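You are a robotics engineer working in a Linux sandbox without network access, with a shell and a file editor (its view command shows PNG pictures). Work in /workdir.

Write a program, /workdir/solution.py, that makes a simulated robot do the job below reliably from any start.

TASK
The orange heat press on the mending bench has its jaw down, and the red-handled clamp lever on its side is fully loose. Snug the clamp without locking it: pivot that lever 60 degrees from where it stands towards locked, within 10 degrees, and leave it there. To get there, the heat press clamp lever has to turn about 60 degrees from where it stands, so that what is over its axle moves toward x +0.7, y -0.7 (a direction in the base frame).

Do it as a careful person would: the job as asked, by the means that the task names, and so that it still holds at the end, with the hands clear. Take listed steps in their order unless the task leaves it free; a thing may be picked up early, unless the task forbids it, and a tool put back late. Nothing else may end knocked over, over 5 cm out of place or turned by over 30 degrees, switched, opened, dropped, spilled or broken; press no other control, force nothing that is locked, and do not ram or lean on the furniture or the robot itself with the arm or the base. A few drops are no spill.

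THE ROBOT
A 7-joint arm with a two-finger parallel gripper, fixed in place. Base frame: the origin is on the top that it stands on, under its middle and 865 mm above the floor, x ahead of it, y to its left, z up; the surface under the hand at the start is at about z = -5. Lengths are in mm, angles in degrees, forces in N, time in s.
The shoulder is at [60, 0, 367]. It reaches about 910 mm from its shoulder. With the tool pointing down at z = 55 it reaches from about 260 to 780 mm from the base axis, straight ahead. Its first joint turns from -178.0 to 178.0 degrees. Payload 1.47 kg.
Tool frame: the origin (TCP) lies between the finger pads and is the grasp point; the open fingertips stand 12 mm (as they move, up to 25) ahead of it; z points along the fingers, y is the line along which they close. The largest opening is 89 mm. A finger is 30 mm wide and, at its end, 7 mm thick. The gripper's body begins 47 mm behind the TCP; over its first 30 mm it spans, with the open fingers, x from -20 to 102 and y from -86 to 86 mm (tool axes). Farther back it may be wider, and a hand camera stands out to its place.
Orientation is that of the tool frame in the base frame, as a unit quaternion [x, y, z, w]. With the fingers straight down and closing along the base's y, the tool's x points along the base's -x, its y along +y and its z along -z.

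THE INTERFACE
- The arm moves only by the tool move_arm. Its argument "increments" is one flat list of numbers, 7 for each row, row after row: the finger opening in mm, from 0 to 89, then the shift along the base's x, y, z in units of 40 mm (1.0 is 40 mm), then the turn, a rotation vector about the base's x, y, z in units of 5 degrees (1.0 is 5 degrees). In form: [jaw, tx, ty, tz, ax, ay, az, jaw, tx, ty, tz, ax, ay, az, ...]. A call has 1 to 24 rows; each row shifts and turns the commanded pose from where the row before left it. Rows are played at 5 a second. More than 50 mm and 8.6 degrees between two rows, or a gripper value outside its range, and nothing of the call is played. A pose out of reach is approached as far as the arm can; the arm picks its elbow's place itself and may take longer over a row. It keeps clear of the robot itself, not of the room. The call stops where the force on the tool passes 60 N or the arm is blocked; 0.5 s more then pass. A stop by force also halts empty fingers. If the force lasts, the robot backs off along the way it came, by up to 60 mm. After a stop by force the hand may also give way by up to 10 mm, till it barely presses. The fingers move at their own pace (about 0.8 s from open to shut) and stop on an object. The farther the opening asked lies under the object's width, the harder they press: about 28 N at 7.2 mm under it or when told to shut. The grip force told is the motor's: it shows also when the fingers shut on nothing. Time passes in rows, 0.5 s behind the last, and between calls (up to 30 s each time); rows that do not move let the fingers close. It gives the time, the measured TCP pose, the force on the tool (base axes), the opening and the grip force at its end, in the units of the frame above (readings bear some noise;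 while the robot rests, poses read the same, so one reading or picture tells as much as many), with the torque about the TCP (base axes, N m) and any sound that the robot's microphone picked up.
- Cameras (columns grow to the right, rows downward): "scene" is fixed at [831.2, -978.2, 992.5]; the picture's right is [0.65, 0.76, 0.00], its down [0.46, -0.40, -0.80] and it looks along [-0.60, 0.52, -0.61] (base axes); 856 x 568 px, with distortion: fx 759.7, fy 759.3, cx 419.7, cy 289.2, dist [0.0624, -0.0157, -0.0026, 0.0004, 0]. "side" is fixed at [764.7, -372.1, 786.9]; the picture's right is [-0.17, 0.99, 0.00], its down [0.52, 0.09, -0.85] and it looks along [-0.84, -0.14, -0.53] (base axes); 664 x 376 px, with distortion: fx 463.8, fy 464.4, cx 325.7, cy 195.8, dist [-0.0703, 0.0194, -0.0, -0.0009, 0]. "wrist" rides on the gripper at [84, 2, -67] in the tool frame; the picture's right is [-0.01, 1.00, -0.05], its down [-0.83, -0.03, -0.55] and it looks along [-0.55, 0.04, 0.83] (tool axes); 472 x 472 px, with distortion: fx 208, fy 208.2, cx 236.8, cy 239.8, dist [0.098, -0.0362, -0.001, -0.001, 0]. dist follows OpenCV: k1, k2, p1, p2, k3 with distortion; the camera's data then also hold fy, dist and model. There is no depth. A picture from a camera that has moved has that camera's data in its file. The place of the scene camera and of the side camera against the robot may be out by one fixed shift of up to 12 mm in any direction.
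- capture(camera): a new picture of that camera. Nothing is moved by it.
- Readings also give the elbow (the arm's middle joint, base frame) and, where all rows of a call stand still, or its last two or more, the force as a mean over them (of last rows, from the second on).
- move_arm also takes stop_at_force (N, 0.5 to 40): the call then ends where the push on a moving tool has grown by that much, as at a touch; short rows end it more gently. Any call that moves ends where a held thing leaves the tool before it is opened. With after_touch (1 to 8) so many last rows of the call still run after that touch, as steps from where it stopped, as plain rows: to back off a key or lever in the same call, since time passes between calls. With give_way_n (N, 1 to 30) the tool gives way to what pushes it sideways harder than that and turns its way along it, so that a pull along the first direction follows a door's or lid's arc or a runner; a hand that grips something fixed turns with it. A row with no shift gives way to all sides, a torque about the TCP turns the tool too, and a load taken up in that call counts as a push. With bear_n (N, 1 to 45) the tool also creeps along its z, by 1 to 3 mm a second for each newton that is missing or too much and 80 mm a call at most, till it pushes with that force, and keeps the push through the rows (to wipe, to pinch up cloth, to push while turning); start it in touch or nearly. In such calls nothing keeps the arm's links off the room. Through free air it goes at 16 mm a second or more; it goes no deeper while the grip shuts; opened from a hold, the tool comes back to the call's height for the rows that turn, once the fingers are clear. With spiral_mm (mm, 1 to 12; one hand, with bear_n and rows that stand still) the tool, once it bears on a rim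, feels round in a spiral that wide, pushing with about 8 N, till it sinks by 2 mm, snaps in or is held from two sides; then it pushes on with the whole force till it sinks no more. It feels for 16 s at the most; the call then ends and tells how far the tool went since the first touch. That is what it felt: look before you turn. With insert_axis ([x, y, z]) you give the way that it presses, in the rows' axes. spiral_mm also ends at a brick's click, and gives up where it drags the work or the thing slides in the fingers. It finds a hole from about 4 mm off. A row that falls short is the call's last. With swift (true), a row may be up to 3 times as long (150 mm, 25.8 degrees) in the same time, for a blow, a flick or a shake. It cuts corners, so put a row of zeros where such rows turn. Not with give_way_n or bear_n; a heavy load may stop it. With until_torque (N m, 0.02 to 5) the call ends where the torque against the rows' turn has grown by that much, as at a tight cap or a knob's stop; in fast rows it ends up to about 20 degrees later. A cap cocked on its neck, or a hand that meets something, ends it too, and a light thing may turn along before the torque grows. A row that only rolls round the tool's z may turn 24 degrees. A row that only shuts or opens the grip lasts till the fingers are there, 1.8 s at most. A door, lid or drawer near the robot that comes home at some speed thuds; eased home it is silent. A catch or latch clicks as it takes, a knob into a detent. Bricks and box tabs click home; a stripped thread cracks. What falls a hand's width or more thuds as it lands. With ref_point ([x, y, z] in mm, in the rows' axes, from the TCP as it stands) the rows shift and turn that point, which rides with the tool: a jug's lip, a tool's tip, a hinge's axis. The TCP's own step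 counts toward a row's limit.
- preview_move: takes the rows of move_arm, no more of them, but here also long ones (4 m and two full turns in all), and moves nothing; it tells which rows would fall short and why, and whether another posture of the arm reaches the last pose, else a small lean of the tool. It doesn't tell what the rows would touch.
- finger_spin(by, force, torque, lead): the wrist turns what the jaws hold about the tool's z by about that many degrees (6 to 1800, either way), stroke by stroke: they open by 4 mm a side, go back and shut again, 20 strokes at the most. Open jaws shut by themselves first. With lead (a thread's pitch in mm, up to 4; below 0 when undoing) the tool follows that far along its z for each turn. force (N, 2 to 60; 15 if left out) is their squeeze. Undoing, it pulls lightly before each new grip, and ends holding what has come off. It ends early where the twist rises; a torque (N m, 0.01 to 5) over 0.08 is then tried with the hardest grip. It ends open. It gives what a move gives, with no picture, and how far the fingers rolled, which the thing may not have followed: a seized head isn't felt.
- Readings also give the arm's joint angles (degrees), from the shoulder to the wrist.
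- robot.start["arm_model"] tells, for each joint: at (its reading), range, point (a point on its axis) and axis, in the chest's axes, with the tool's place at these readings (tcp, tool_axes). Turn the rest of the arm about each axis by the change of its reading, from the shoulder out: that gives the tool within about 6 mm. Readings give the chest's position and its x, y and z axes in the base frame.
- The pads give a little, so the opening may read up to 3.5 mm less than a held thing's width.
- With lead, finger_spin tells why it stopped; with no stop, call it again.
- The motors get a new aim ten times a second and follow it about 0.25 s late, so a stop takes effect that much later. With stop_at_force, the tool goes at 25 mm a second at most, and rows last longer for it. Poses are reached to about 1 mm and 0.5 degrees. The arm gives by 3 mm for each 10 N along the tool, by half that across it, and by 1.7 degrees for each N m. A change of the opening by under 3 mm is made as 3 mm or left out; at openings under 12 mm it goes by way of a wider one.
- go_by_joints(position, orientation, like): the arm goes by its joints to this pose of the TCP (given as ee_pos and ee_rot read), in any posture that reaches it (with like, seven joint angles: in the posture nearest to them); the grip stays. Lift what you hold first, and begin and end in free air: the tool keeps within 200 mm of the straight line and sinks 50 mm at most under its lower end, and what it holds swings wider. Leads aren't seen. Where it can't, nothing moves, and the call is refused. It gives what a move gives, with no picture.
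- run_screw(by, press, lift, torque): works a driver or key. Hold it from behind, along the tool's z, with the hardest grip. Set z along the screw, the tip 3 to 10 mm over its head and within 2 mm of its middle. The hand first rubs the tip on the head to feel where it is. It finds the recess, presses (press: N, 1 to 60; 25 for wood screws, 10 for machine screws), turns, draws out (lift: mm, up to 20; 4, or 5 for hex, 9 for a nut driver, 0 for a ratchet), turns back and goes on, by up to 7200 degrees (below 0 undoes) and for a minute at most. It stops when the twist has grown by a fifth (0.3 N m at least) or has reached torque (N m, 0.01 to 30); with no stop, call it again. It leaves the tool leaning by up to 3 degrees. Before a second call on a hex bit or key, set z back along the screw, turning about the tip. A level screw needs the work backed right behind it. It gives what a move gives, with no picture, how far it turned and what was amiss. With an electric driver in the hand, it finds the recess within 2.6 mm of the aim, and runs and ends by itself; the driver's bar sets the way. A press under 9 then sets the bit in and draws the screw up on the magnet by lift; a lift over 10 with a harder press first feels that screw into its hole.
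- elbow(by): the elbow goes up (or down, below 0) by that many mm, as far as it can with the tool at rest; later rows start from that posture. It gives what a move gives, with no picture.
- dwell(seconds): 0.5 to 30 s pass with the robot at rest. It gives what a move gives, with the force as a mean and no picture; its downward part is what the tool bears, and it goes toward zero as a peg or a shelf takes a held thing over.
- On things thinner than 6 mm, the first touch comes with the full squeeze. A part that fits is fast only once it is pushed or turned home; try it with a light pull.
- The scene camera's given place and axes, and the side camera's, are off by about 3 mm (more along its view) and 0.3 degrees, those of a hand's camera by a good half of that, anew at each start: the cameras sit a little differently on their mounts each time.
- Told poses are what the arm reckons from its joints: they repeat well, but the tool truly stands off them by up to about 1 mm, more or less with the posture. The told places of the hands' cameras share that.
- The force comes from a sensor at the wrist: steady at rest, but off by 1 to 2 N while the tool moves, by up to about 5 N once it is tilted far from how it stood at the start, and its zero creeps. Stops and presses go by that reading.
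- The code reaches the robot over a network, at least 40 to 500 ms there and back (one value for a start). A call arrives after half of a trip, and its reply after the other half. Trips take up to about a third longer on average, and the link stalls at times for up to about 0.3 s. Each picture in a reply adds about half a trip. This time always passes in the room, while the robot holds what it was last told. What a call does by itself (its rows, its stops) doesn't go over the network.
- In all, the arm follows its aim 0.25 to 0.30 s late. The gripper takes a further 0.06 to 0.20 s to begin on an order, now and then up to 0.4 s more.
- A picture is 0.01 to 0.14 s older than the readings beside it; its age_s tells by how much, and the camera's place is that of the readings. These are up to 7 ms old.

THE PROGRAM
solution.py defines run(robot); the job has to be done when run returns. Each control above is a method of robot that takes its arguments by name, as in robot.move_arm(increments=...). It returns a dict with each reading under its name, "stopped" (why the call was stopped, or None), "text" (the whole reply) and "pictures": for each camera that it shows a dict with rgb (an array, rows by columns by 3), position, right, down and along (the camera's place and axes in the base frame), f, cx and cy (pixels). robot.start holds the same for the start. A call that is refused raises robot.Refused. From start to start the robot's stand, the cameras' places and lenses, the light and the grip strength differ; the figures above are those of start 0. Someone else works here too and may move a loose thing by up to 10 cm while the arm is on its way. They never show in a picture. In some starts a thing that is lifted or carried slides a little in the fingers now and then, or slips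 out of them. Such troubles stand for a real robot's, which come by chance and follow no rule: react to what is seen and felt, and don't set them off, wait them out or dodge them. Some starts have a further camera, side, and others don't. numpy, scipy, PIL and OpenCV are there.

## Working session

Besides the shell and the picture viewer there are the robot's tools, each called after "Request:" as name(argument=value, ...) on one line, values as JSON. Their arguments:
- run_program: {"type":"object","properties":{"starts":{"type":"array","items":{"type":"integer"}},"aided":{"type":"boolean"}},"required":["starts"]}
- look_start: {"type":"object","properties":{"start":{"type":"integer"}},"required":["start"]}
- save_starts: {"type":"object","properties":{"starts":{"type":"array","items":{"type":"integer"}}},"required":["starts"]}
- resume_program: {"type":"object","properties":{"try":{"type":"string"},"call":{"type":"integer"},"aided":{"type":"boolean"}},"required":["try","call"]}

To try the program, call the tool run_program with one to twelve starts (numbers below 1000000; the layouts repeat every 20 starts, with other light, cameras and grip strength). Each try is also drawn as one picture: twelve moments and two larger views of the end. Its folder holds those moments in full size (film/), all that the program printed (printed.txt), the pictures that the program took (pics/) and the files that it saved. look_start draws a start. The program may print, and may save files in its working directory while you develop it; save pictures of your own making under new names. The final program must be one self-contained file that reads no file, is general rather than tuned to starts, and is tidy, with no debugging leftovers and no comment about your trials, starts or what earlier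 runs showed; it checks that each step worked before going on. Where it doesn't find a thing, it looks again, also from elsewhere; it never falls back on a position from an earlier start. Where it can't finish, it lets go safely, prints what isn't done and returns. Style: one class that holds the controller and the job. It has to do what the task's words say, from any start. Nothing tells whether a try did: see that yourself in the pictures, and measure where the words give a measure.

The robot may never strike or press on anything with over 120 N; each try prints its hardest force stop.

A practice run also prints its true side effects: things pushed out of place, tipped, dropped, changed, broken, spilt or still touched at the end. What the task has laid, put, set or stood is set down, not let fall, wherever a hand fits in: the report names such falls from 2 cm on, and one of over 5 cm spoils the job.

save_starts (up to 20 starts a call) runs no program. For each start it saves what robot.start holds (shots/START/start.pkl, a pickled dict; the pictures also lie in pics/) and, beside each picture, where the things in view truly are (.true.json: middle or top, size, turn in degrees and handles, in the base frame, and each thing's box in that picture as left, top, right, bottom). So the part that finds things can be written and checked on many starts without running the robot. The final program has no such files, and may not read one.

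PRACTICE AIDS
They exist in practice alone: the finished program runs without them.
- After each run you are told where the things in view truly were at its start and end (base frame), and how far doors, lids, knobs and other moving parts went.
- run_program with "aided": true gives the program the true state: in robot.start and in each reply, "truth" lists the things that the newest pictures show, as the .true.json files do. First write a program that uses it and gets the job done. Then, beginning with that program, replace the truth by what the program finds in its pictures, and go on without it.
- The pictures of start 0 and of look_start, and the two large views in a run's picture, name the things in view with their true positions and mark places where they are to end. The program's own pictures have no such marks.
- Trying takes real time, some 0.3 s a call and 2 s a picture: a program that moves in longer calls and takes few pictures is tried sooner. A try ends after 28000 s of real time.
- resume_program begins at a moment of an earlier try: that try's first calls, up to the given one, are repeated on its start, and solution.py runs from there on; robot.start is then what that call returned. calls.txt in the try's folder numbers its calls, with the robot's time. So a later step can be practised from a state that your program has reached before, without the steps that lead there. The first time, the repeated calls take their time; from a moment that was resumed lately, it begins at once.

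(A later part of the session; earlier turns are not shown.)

View /workdir/m_side0.png

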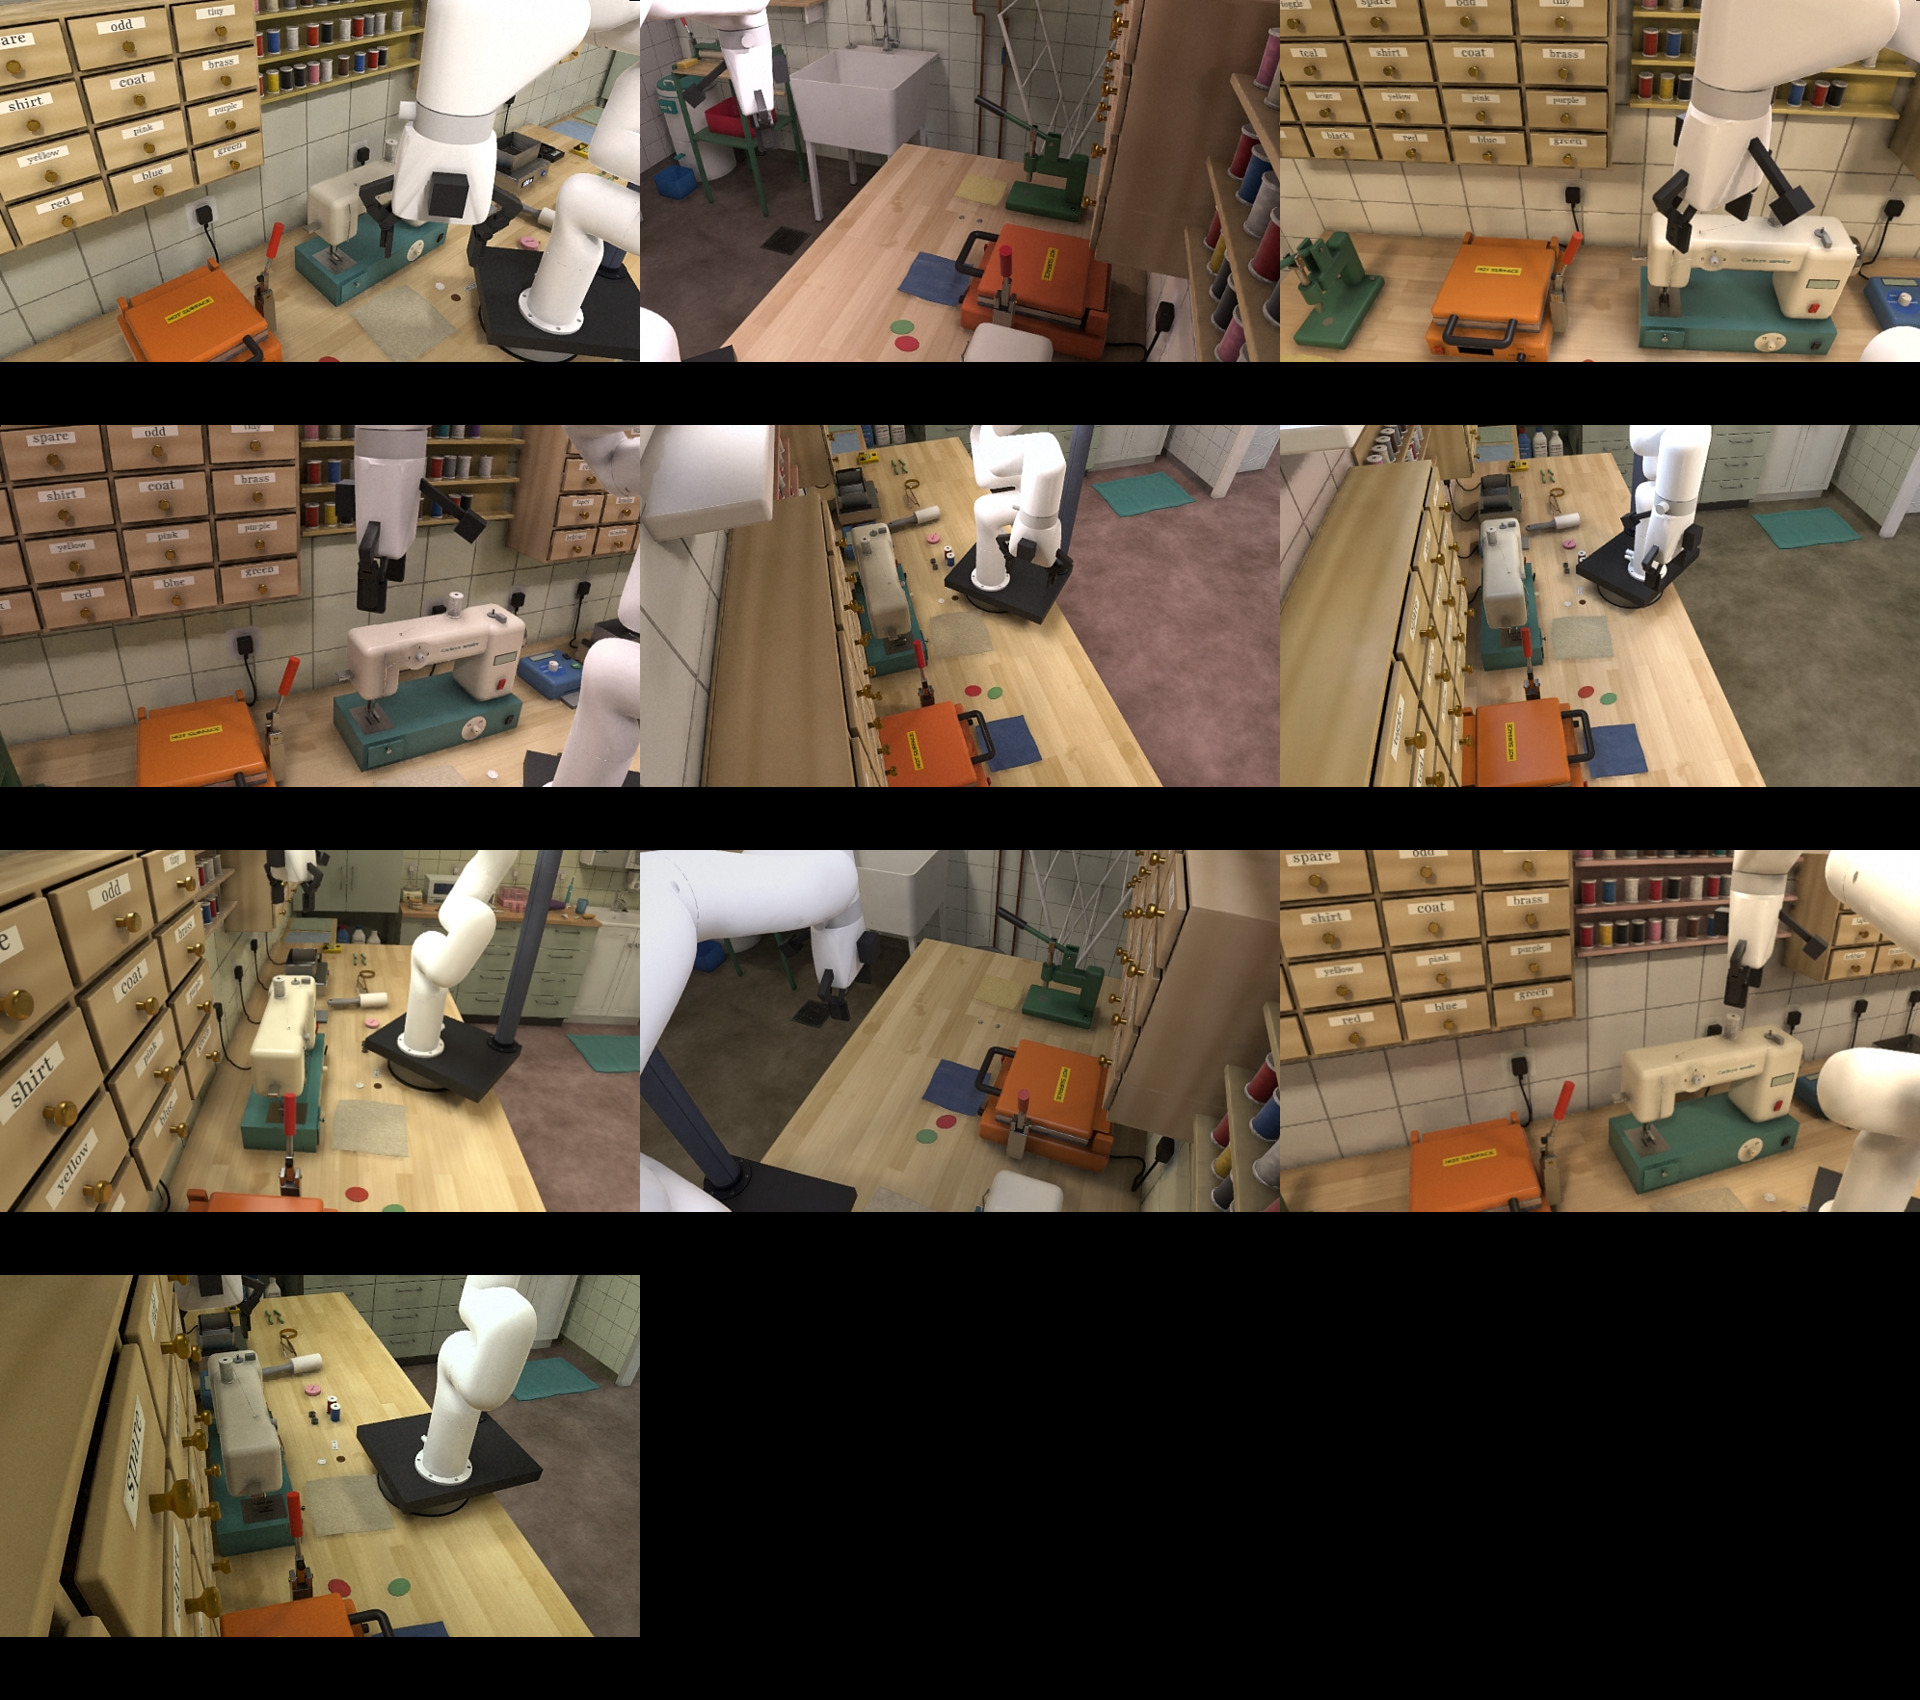

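```bash
cd /workdir; cat > util.py <<'E'
import pickle,json,numpy as np,cv2
def load(i):
    s=pickle.load(open(f'shots/{i}/start.pkl','rb'))
    t=[x for x in json.load(open(f'shots/{i}/pics/000_scene.true.json'))['things'] if 'clamp lever' in x['name']]
    return s,(t[0] if t else None)
def proj(c,P):
    P=np.atleast_2d(np.array(P,float))-c['position']
    R=np.array([c['right'],c['down'],c['along']])
    K=np.array([[c['f'],0,c['cx']],[0,c.get('fy',c['f']),c['cy']],[0,0,1]])
    return cv2.projectPoints(P@R.T,np.zeros(3),np.zeros(3),K,np.array(c.get('dist',[0]*5),float))[0][:,0]
E
python3 -c "
from util import *
from PIL import Image
W=Image.new('RGB',(190*10,380*4))
for i in range(20):
    s,t=load(i)
    for j,cam in enumerate(['scene','side']):
        c=s['pictures'][cam];u,v=proj(c,np.array(t['centre'])-[0,0,20])[0]
        r=65*c['f']/np.linalg.norm(c['position']-t['centre'])
        W.paste(Image.fromarray(c['rgb']).crop((int(u-r),int(v-2*r),int(u+r),int(v+2*r))).resize((190,380),Image.LANCZOS),(i%10*190,(i//10*2+j)*380))
W.save('m.png')
W=Image.new('RGB',(360*5,360*4))
for i in range(20):
    W.paste(Image.open(f'shots/{i}/pics/000_wrist.png').resize((360,360)),(i%5*360,i//5*360))
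W.save('m2.png')
"; nproc; python3 -c "import cv2,scipy,numpy,sys;print(cv2.__version__,scipy.__version__,numpy.__version__,sys.version)"
```

```text
2
4.12.0 1.16.1 2.3.5 3.13.15 (main, Aug  5 2026, 12:25:43) [GCC 15.3.0]
```

View /workdir/m.png

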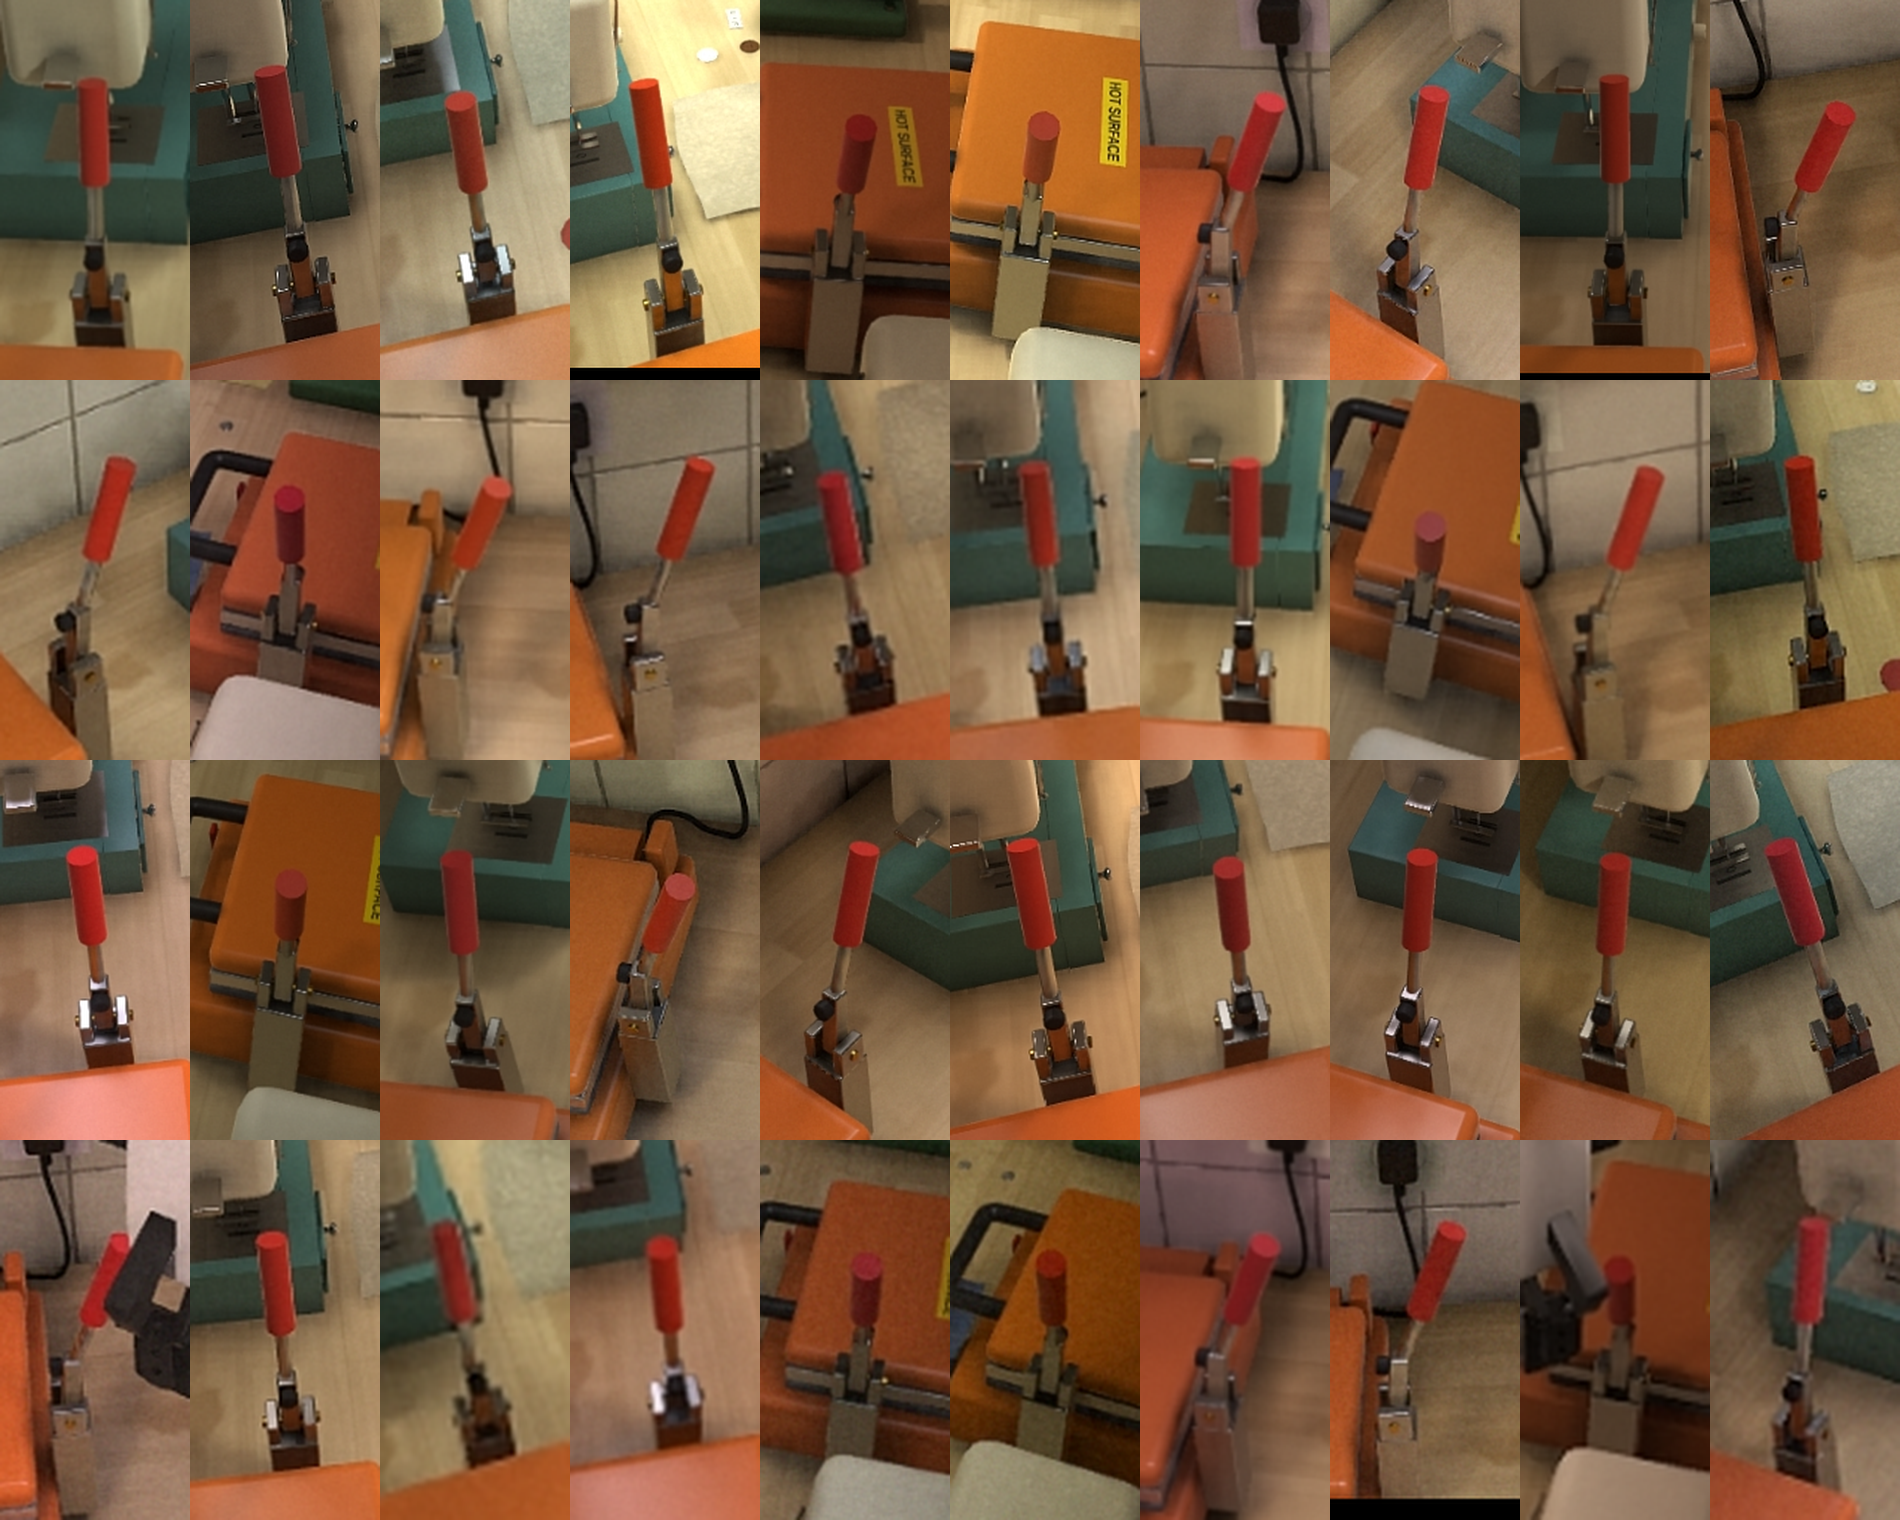

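View /workdir/m2.png

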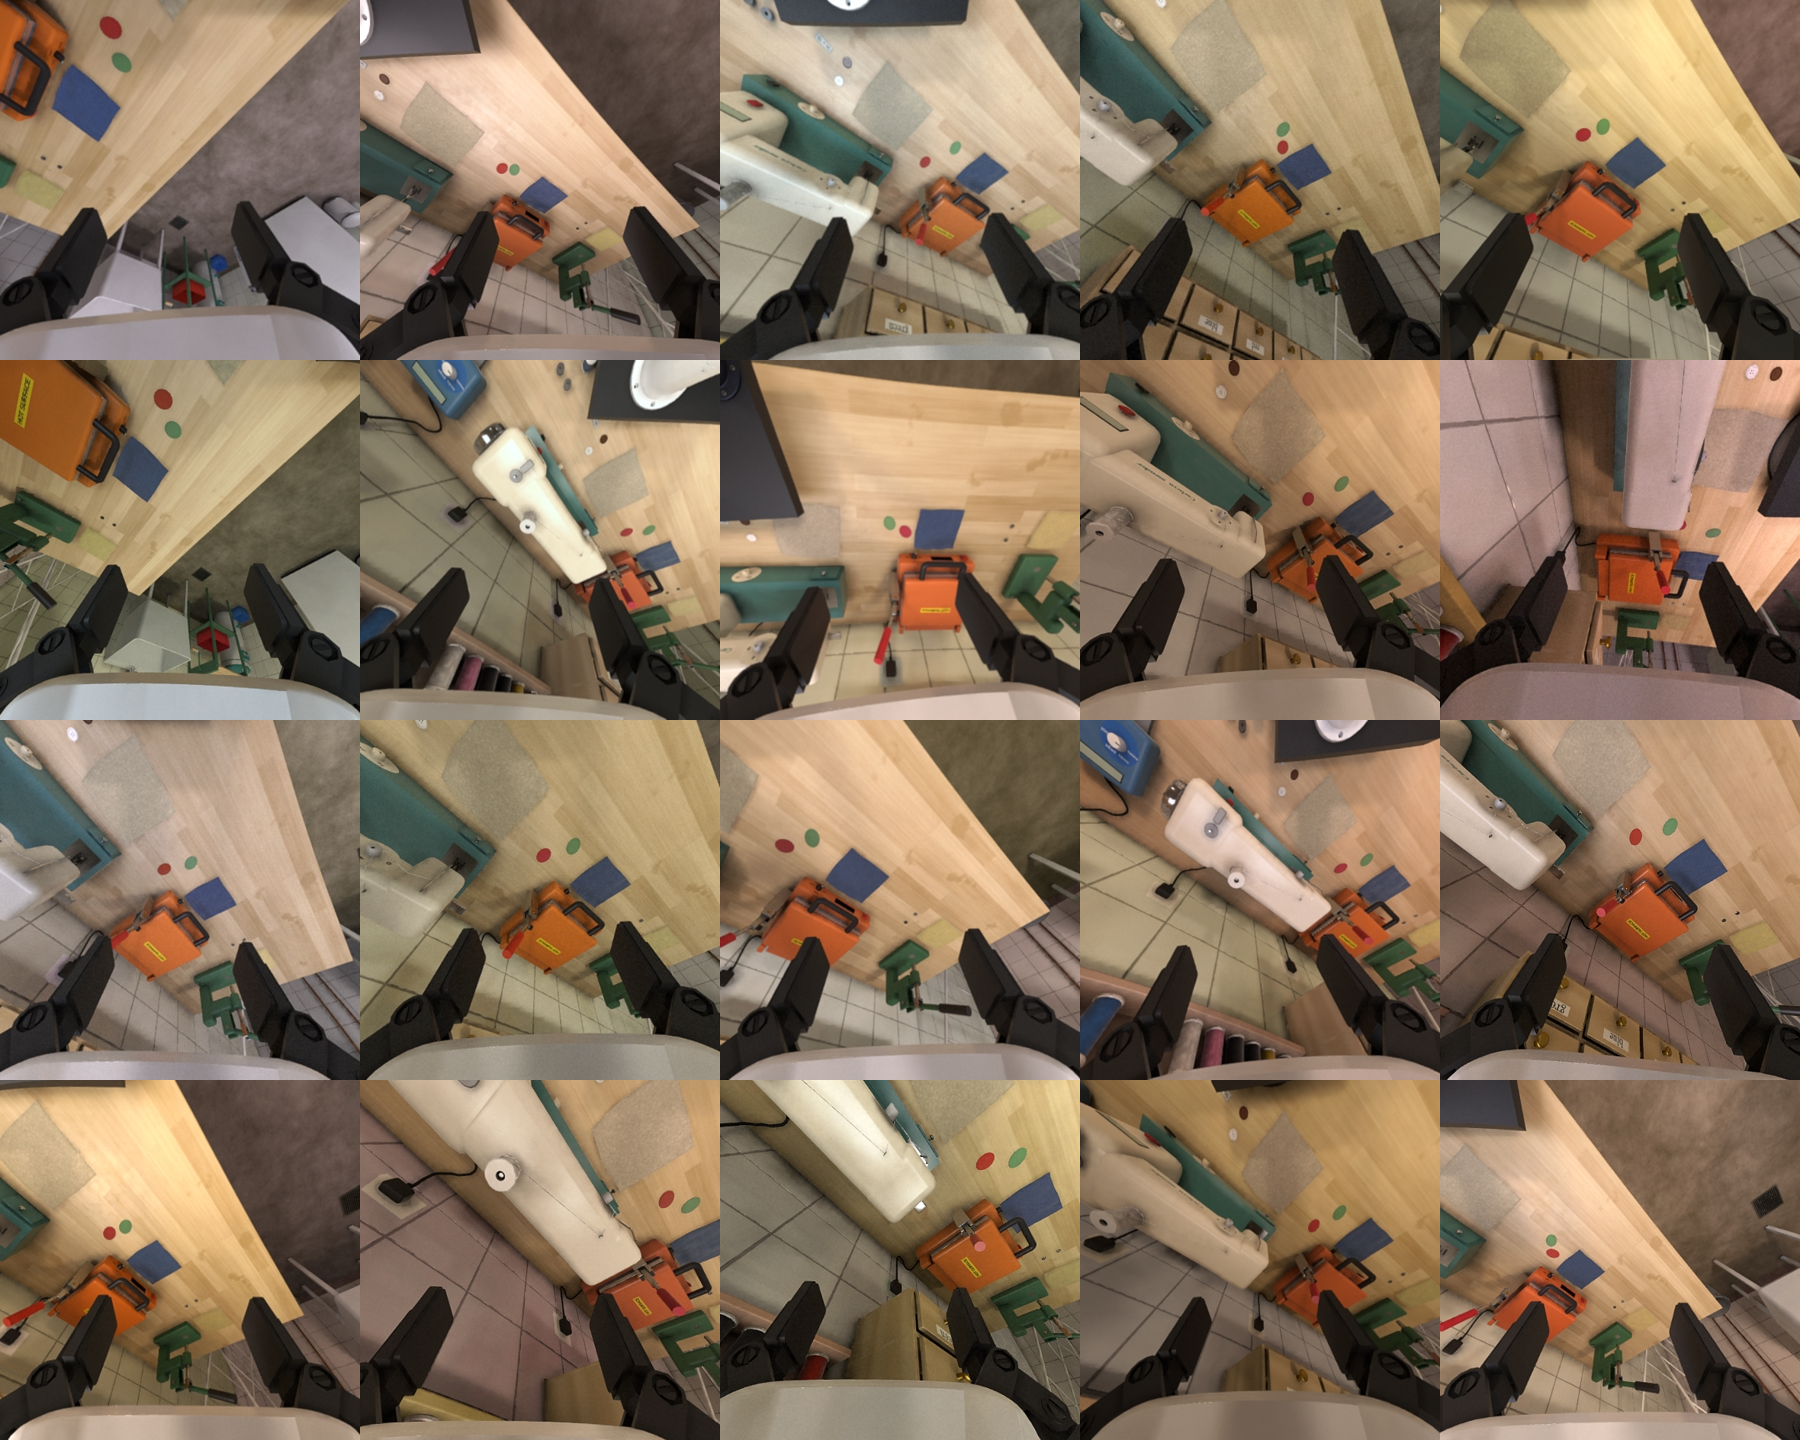

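```bash
cd /workdir; cat > kin.py <<'E'
from util import *
from scipy.spatial.transform import Rotation as Rot
from scipy.optimize import least_squares
np.set_printoptions(suppress=True,precision=1,linewidth=200)
class Arm:
    def __init__(s,st):
        m=st['arm_model'];s.at=np.array(m['at']);s.rng=np.array(m['range']);c=np.array(st['chest position']);A=np.array(st['chest axes']).T
        s.pt=np.array(m['point'])@A.T+c;s.ax=np.array(m['axis'])@A.T;s.tcp=A@m['tcp']+c;s.R=A@np.array(m['tool_axes']).T
    def fk(s,q):
        R=np.eye(3);t=np.zeros(3);pts=[]
        Rs=Rot.from_rotvec(s.ax*np.radians(q-s.at)[:,None]).as_matrix()
        for p,r in zip(s.pt,Rs):
            pts.append(R@p+t);t=t+R@(p-r@p);R=R@r
        return R@s.tcp+t,R@s.R,np.array(pts)
    def ik(s,p,R,q0,w=np.array([0,0,1,0,0,0,0])):
        def res(q):
            a,b,_=s.fk(q);return np.r_[a-p,300*Rot.from_matrix(b@R.T).as_rotvec(),0.02*w*(q-q0)]
        r=least_squares(res,np.clip(q0,s.rng[:,0]+3,s.rng[:,1]-3),bounds=(s.rng[:,0]+2,s.rng[:,1]-2));return r.x,np.linalg.norm(r.fun[:6])
def frame(t):
    a=np.array(t['axis']);a/=np.linalg.norm(a);d=np.cross([0,0,1],a);return np.array([d,np.cross([0,0,1],d),[0,0,1]]).T,np.array(t['pivot'])
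def tool(roll,pitch,yaw=0):
    R0=np.array([[0,0,1],[-1,0,0],[0,-1,0]]).T
    return Rot.from_euler('z',yaw,degrees=True).as_matrix()@Rot.from_euler('y',roll,degrees=True).as_matrix()@Rot.from_euler('x',pitch,degrees=True).as_matrix()@R0
if __name__=='__main__':
  for i in [0,1,6,9]:
    st,t=load(i);arm=Arm(st);M,P=frame(t)
    az=np.degrees(np.arctan2(P[1],P[0]-60))
    for pitch in [0,20,40]:
      for roll,pos in [(0,[-40,130,130]),(-24,[-36,0,125]),(36,[90,0,93])]:
        q,e=arm.ik(P+M@pos,M@tool(roll,pitch),np.array([az+20,20,0,100,-80,60,60.]))
        pts=(arm.fk(q)[2]-P)@M
        print(i,pitch,roll,q,round(e,1),'elbow',pts[3],'wrist',pts[4],pts[6])
E
python3 kin.py
```

```text
0 0 0 [-44.9  25.8  -0.  131.6 -91.4  89.4 157.4] 0.0 elbow [-272.1  382.1  486.8] wrist [-69.2 376.8 200.3] [-40.  279.8 130. ]
0 0 -24 [-102.7   38.4   41.8  127.  -122.3  101.1  173. ] 0.0 elbow [-308.5  221.7  451.4] wrist [-75.2 246.8 190.2] [-36.  149.8 125. ]
0 0 36 [ -59.1   49.7   -0.    96.  -103.1   81.2  110.7] 0.0 elbow [-199.4  316.7  395.6] wrist [ 48.2 246.8 156.6] [ 90.  149.8  93. ]
0 20 0 [-50.6  12.9  -0.  134.5 -84.8  69.4 145.2] 0.0 elbow [-331.3  372.   519.8] wrist [-83.5 340.6 273.1] [-40.  270.8 181.2]
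0 20 -24 [ -78.2   17.1    7.3  130.7 -112.6   57.2  173. ] 0.0 elbow [-331.8  314.5  510.8] wrist [-107.7  206.1  263.2] [-56.8 140.8 171.8]
0 20 36 [-59.9  48.9  -0.   86.1 -81.5  75.6  95.6] 0.0 elbow [-202.2  313.9  398.9] wrist [ 82.5 229.4 211.5] [120.1 140.8 134.5]
0 40 0 [-59.    5.    0.  134.4 -70.5  51.5 126.8] 0.0 elbow [-372.1  365.7  533.3] wrist [-100.9  289.8  323.6] [-40.  244.8 226.3]
0 40 -24 [ -82.3   11.2   -0.   128.7 -108.8   27.1  161.4] 0.0 elbow [-362.6  318.4  523.1] wrist [-145.1  142.7  310.6] [-75.2 114.8 213. ]
0 40 36 [-61.9  53.   -0.   70.5 -59.5  79.   79.1] 0.0 elbow [-195.2  302.4  380.5] wrist [116.4 198.3 256.4] [146.6 114.8 170.9]
1 0 0 [ 53.1  26.4  -0.  130.3 -81.8  93.5 157. ] 0.0 elbow [-273.9  344.7  484. ] wrist [-69.8 376.8 200. ] [-40.1 279.8 130. ]
1 0 -24 [ -16.4   43.3   53.4  130.7 -118.8  113.8  173. ] 0.0 elbow [-302.6  143.   436.8] wrist [-75.2 246.7 190.2] [-36.1 149.8 125. ]
1 0 36 [ 36.2  47.8  -0.   99.3 -96.8  85.7 111.4] 0.0 elbow [-199.3  281.8  402.9] wrist [ 49.  246.8 157.2] [ 90.  149.8  93.1]
1 20 0 [ 47.8  12.8  -0.  134.3 -75.9  75.2 145.9] 0.0 elbow [-333.3  324.4  519.1] wrist [-82.7 340.3 273.6] [-40.1 270.8 181.3]
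1 20 -24 [  11.    13.7   15.8  136.2 -104.8   64.2  173. ] 0.0 elbow [-342.4  264.3  517.8] wrist [-107.7  206.   263.2] [-56.9 140.8 171.8]
1 20 36 [ 34.8  46.6  -0.   89.9 -76.9  80.2  98. ] 0.0 elbow [-203.8  276.2  408.4] wrist [ 84.5 228.2 213.6] [120.1 140.8 134.5]
1 40 0 [ 39.4   3.3   0.  135.8 -64.   58.1 129.9] 0.0 elbow [-380.   311.3  534.5] wrist [-98.4 287.7 326. ] [-40.1 244.7 226.3]
1 40 -24 [  14.4    5.1   -0.   136.7 -102.1   33.2  161.9] 0.0 elbow [-381.2  278.1  532.2] wrist [-144.7  142.5  310.9] [-75.2 114.7 213. ]
1 40 36 [ 32.   49.4  -0.   76.  -56.7  82.4  83.6] 0.0 elbow [-198.4  262.9  396. ] wrist [118.2 194.4 260.6] [146.5 114.7 171. ]
6 0 0 [ 50.8  30.2  -0.  124.6 -80.   94.7 155.2] 0.0 elbow [-284.1  335.5  475.8] wrist [-72.  376.9 199. ] [-40.  279.8 130. ]
6 0 -24 [ 90.4  60.  -65.2 126.  -64.2  43.3 173. ] 0.0 elbow [-268.6  473.   376.6] wrist [-75.2 246.9 190.2] [-36.  149.8 125. ]
6 0 36 [ 34.   51.4  -0.   93.5 -94.7  86.7 109. ] 0.0 elbow [-212.9  272.7  390.8] wrist [ 46.3 246.9 155.3] [ 90.  149.8  93. ]
6 20 0 [ 45.9  17.1  -0.  128.9 -73.6  76.9 145.2] 0.0 elbow [-337.9  313.2  513.6] wrist [-83.5 340.6 273.1] [-40.  270.8 181.2]
6 20 -24 [ 25.5  16.3   0.  132.4 -99.7  62.8 172.8] 0.0 elbow [-344.6  266.1  515.4] wrist [-108.   206.2  263. ] [-56.9 140.8 171.8]
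6 20 36 [ 32.6  50.7  -0.   83.2 -75.   82.4  96. ] 0.0 elbow [-215.3  266.5  393.8] wrist [ 82.7 229.3 211.8] [120.1 140.8 134.4]
6 40 0 [ 38.    7.7  -0.  131.  -62.   60.1 130.4] 0.0 elbow [-382.3  295.9  532.4] wrist [-98.  287.4 326.4] [-40.  244.8 226.3]
6 40 -24 [ 14.3   7.6  -0.  134.3 -98.2  35.8 161.3] 0.0 elbow [-391.1  259.6  532.4] wrist [-145.3  142.8  310.4] [-75.2 114.8 212.9]
6 40 36 [ 29.9  54.4  -0.   67.9 -55.3  85.7  82.1] 0.0 elbow [-208.4  252.6  376.7] wrist [117.6 195.9 259.2] [146.6 114.8 170.9]
9 0 0 [ -2.1   1.2   0.  171.4 -88.1  90.2 172.5] 0.0 elbow [-171.1  372.8  534.8] wrist [-49.9 376.8 205.3] [-40.  279.8 130. ]
9 0 -24 [  54.7  -39.8 -105.4  167.3 -147.6  112.7  172.5] 0.0 elbow [-289.4  175.   459. ] wrist [-75.7 246.8 189.8] [-36.  149.8 125. ]
9 0 36 [ -26.2   25.9   -0.   141.  -111.7   85.1  131.9] 0.0 elbow [-67.3 304.5 483.5] wrist [ 74.1 246.8 167.3] [ 90.  149.8  93. ]
9 20 0 [-15.7 -28.7   0.  177.2 -89.   67.  146.2] 0.0 elbow [-322.3  390.1  525.2] wrist [-82.3 340.3 273.7] [-40.  270.8 181.2]
9 20 -24 [   0.2  -22.6  -57.9  167.1 -141.1   61.3  173. ] 0.0 elbow [-313.   320.1  524.2] wrist [-107.6  206.1  263.1] [-56.9 140.8 171.8]
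9 20 36 [-28.4  19.3   0.  135.1 -94.   70.3 115.7] 0.0 elbow [-96.  310.4 502. ] wrist [102.4 220.6 226.6] [120.1 140.8 134.5]
9 40 0 [-35.  -42.8   0.  176.4 -73.7  43.2 115. ] 0.0 elbow [-367.1  453.4  493.7] wrist [-108.9  298.4  313.3] [-40.  244.7 226.3]
9 40 -24 [ -36.1  -17.6  -33.4  156.3 -145.    19.8  173. ] 0.0 elbow [-284.7  371.3  535.5] wrist [-132.5  140.6  318.9] [-75.2 114.8 213. ]
9 40 36 [-31.8  18.    0.  126.6 -71.7  64.1  96.5] 0.0 elbow [-105.3  305.4  505.4] wrist [126.  183.5 271. ] [146.6 114.7 170.9]
```

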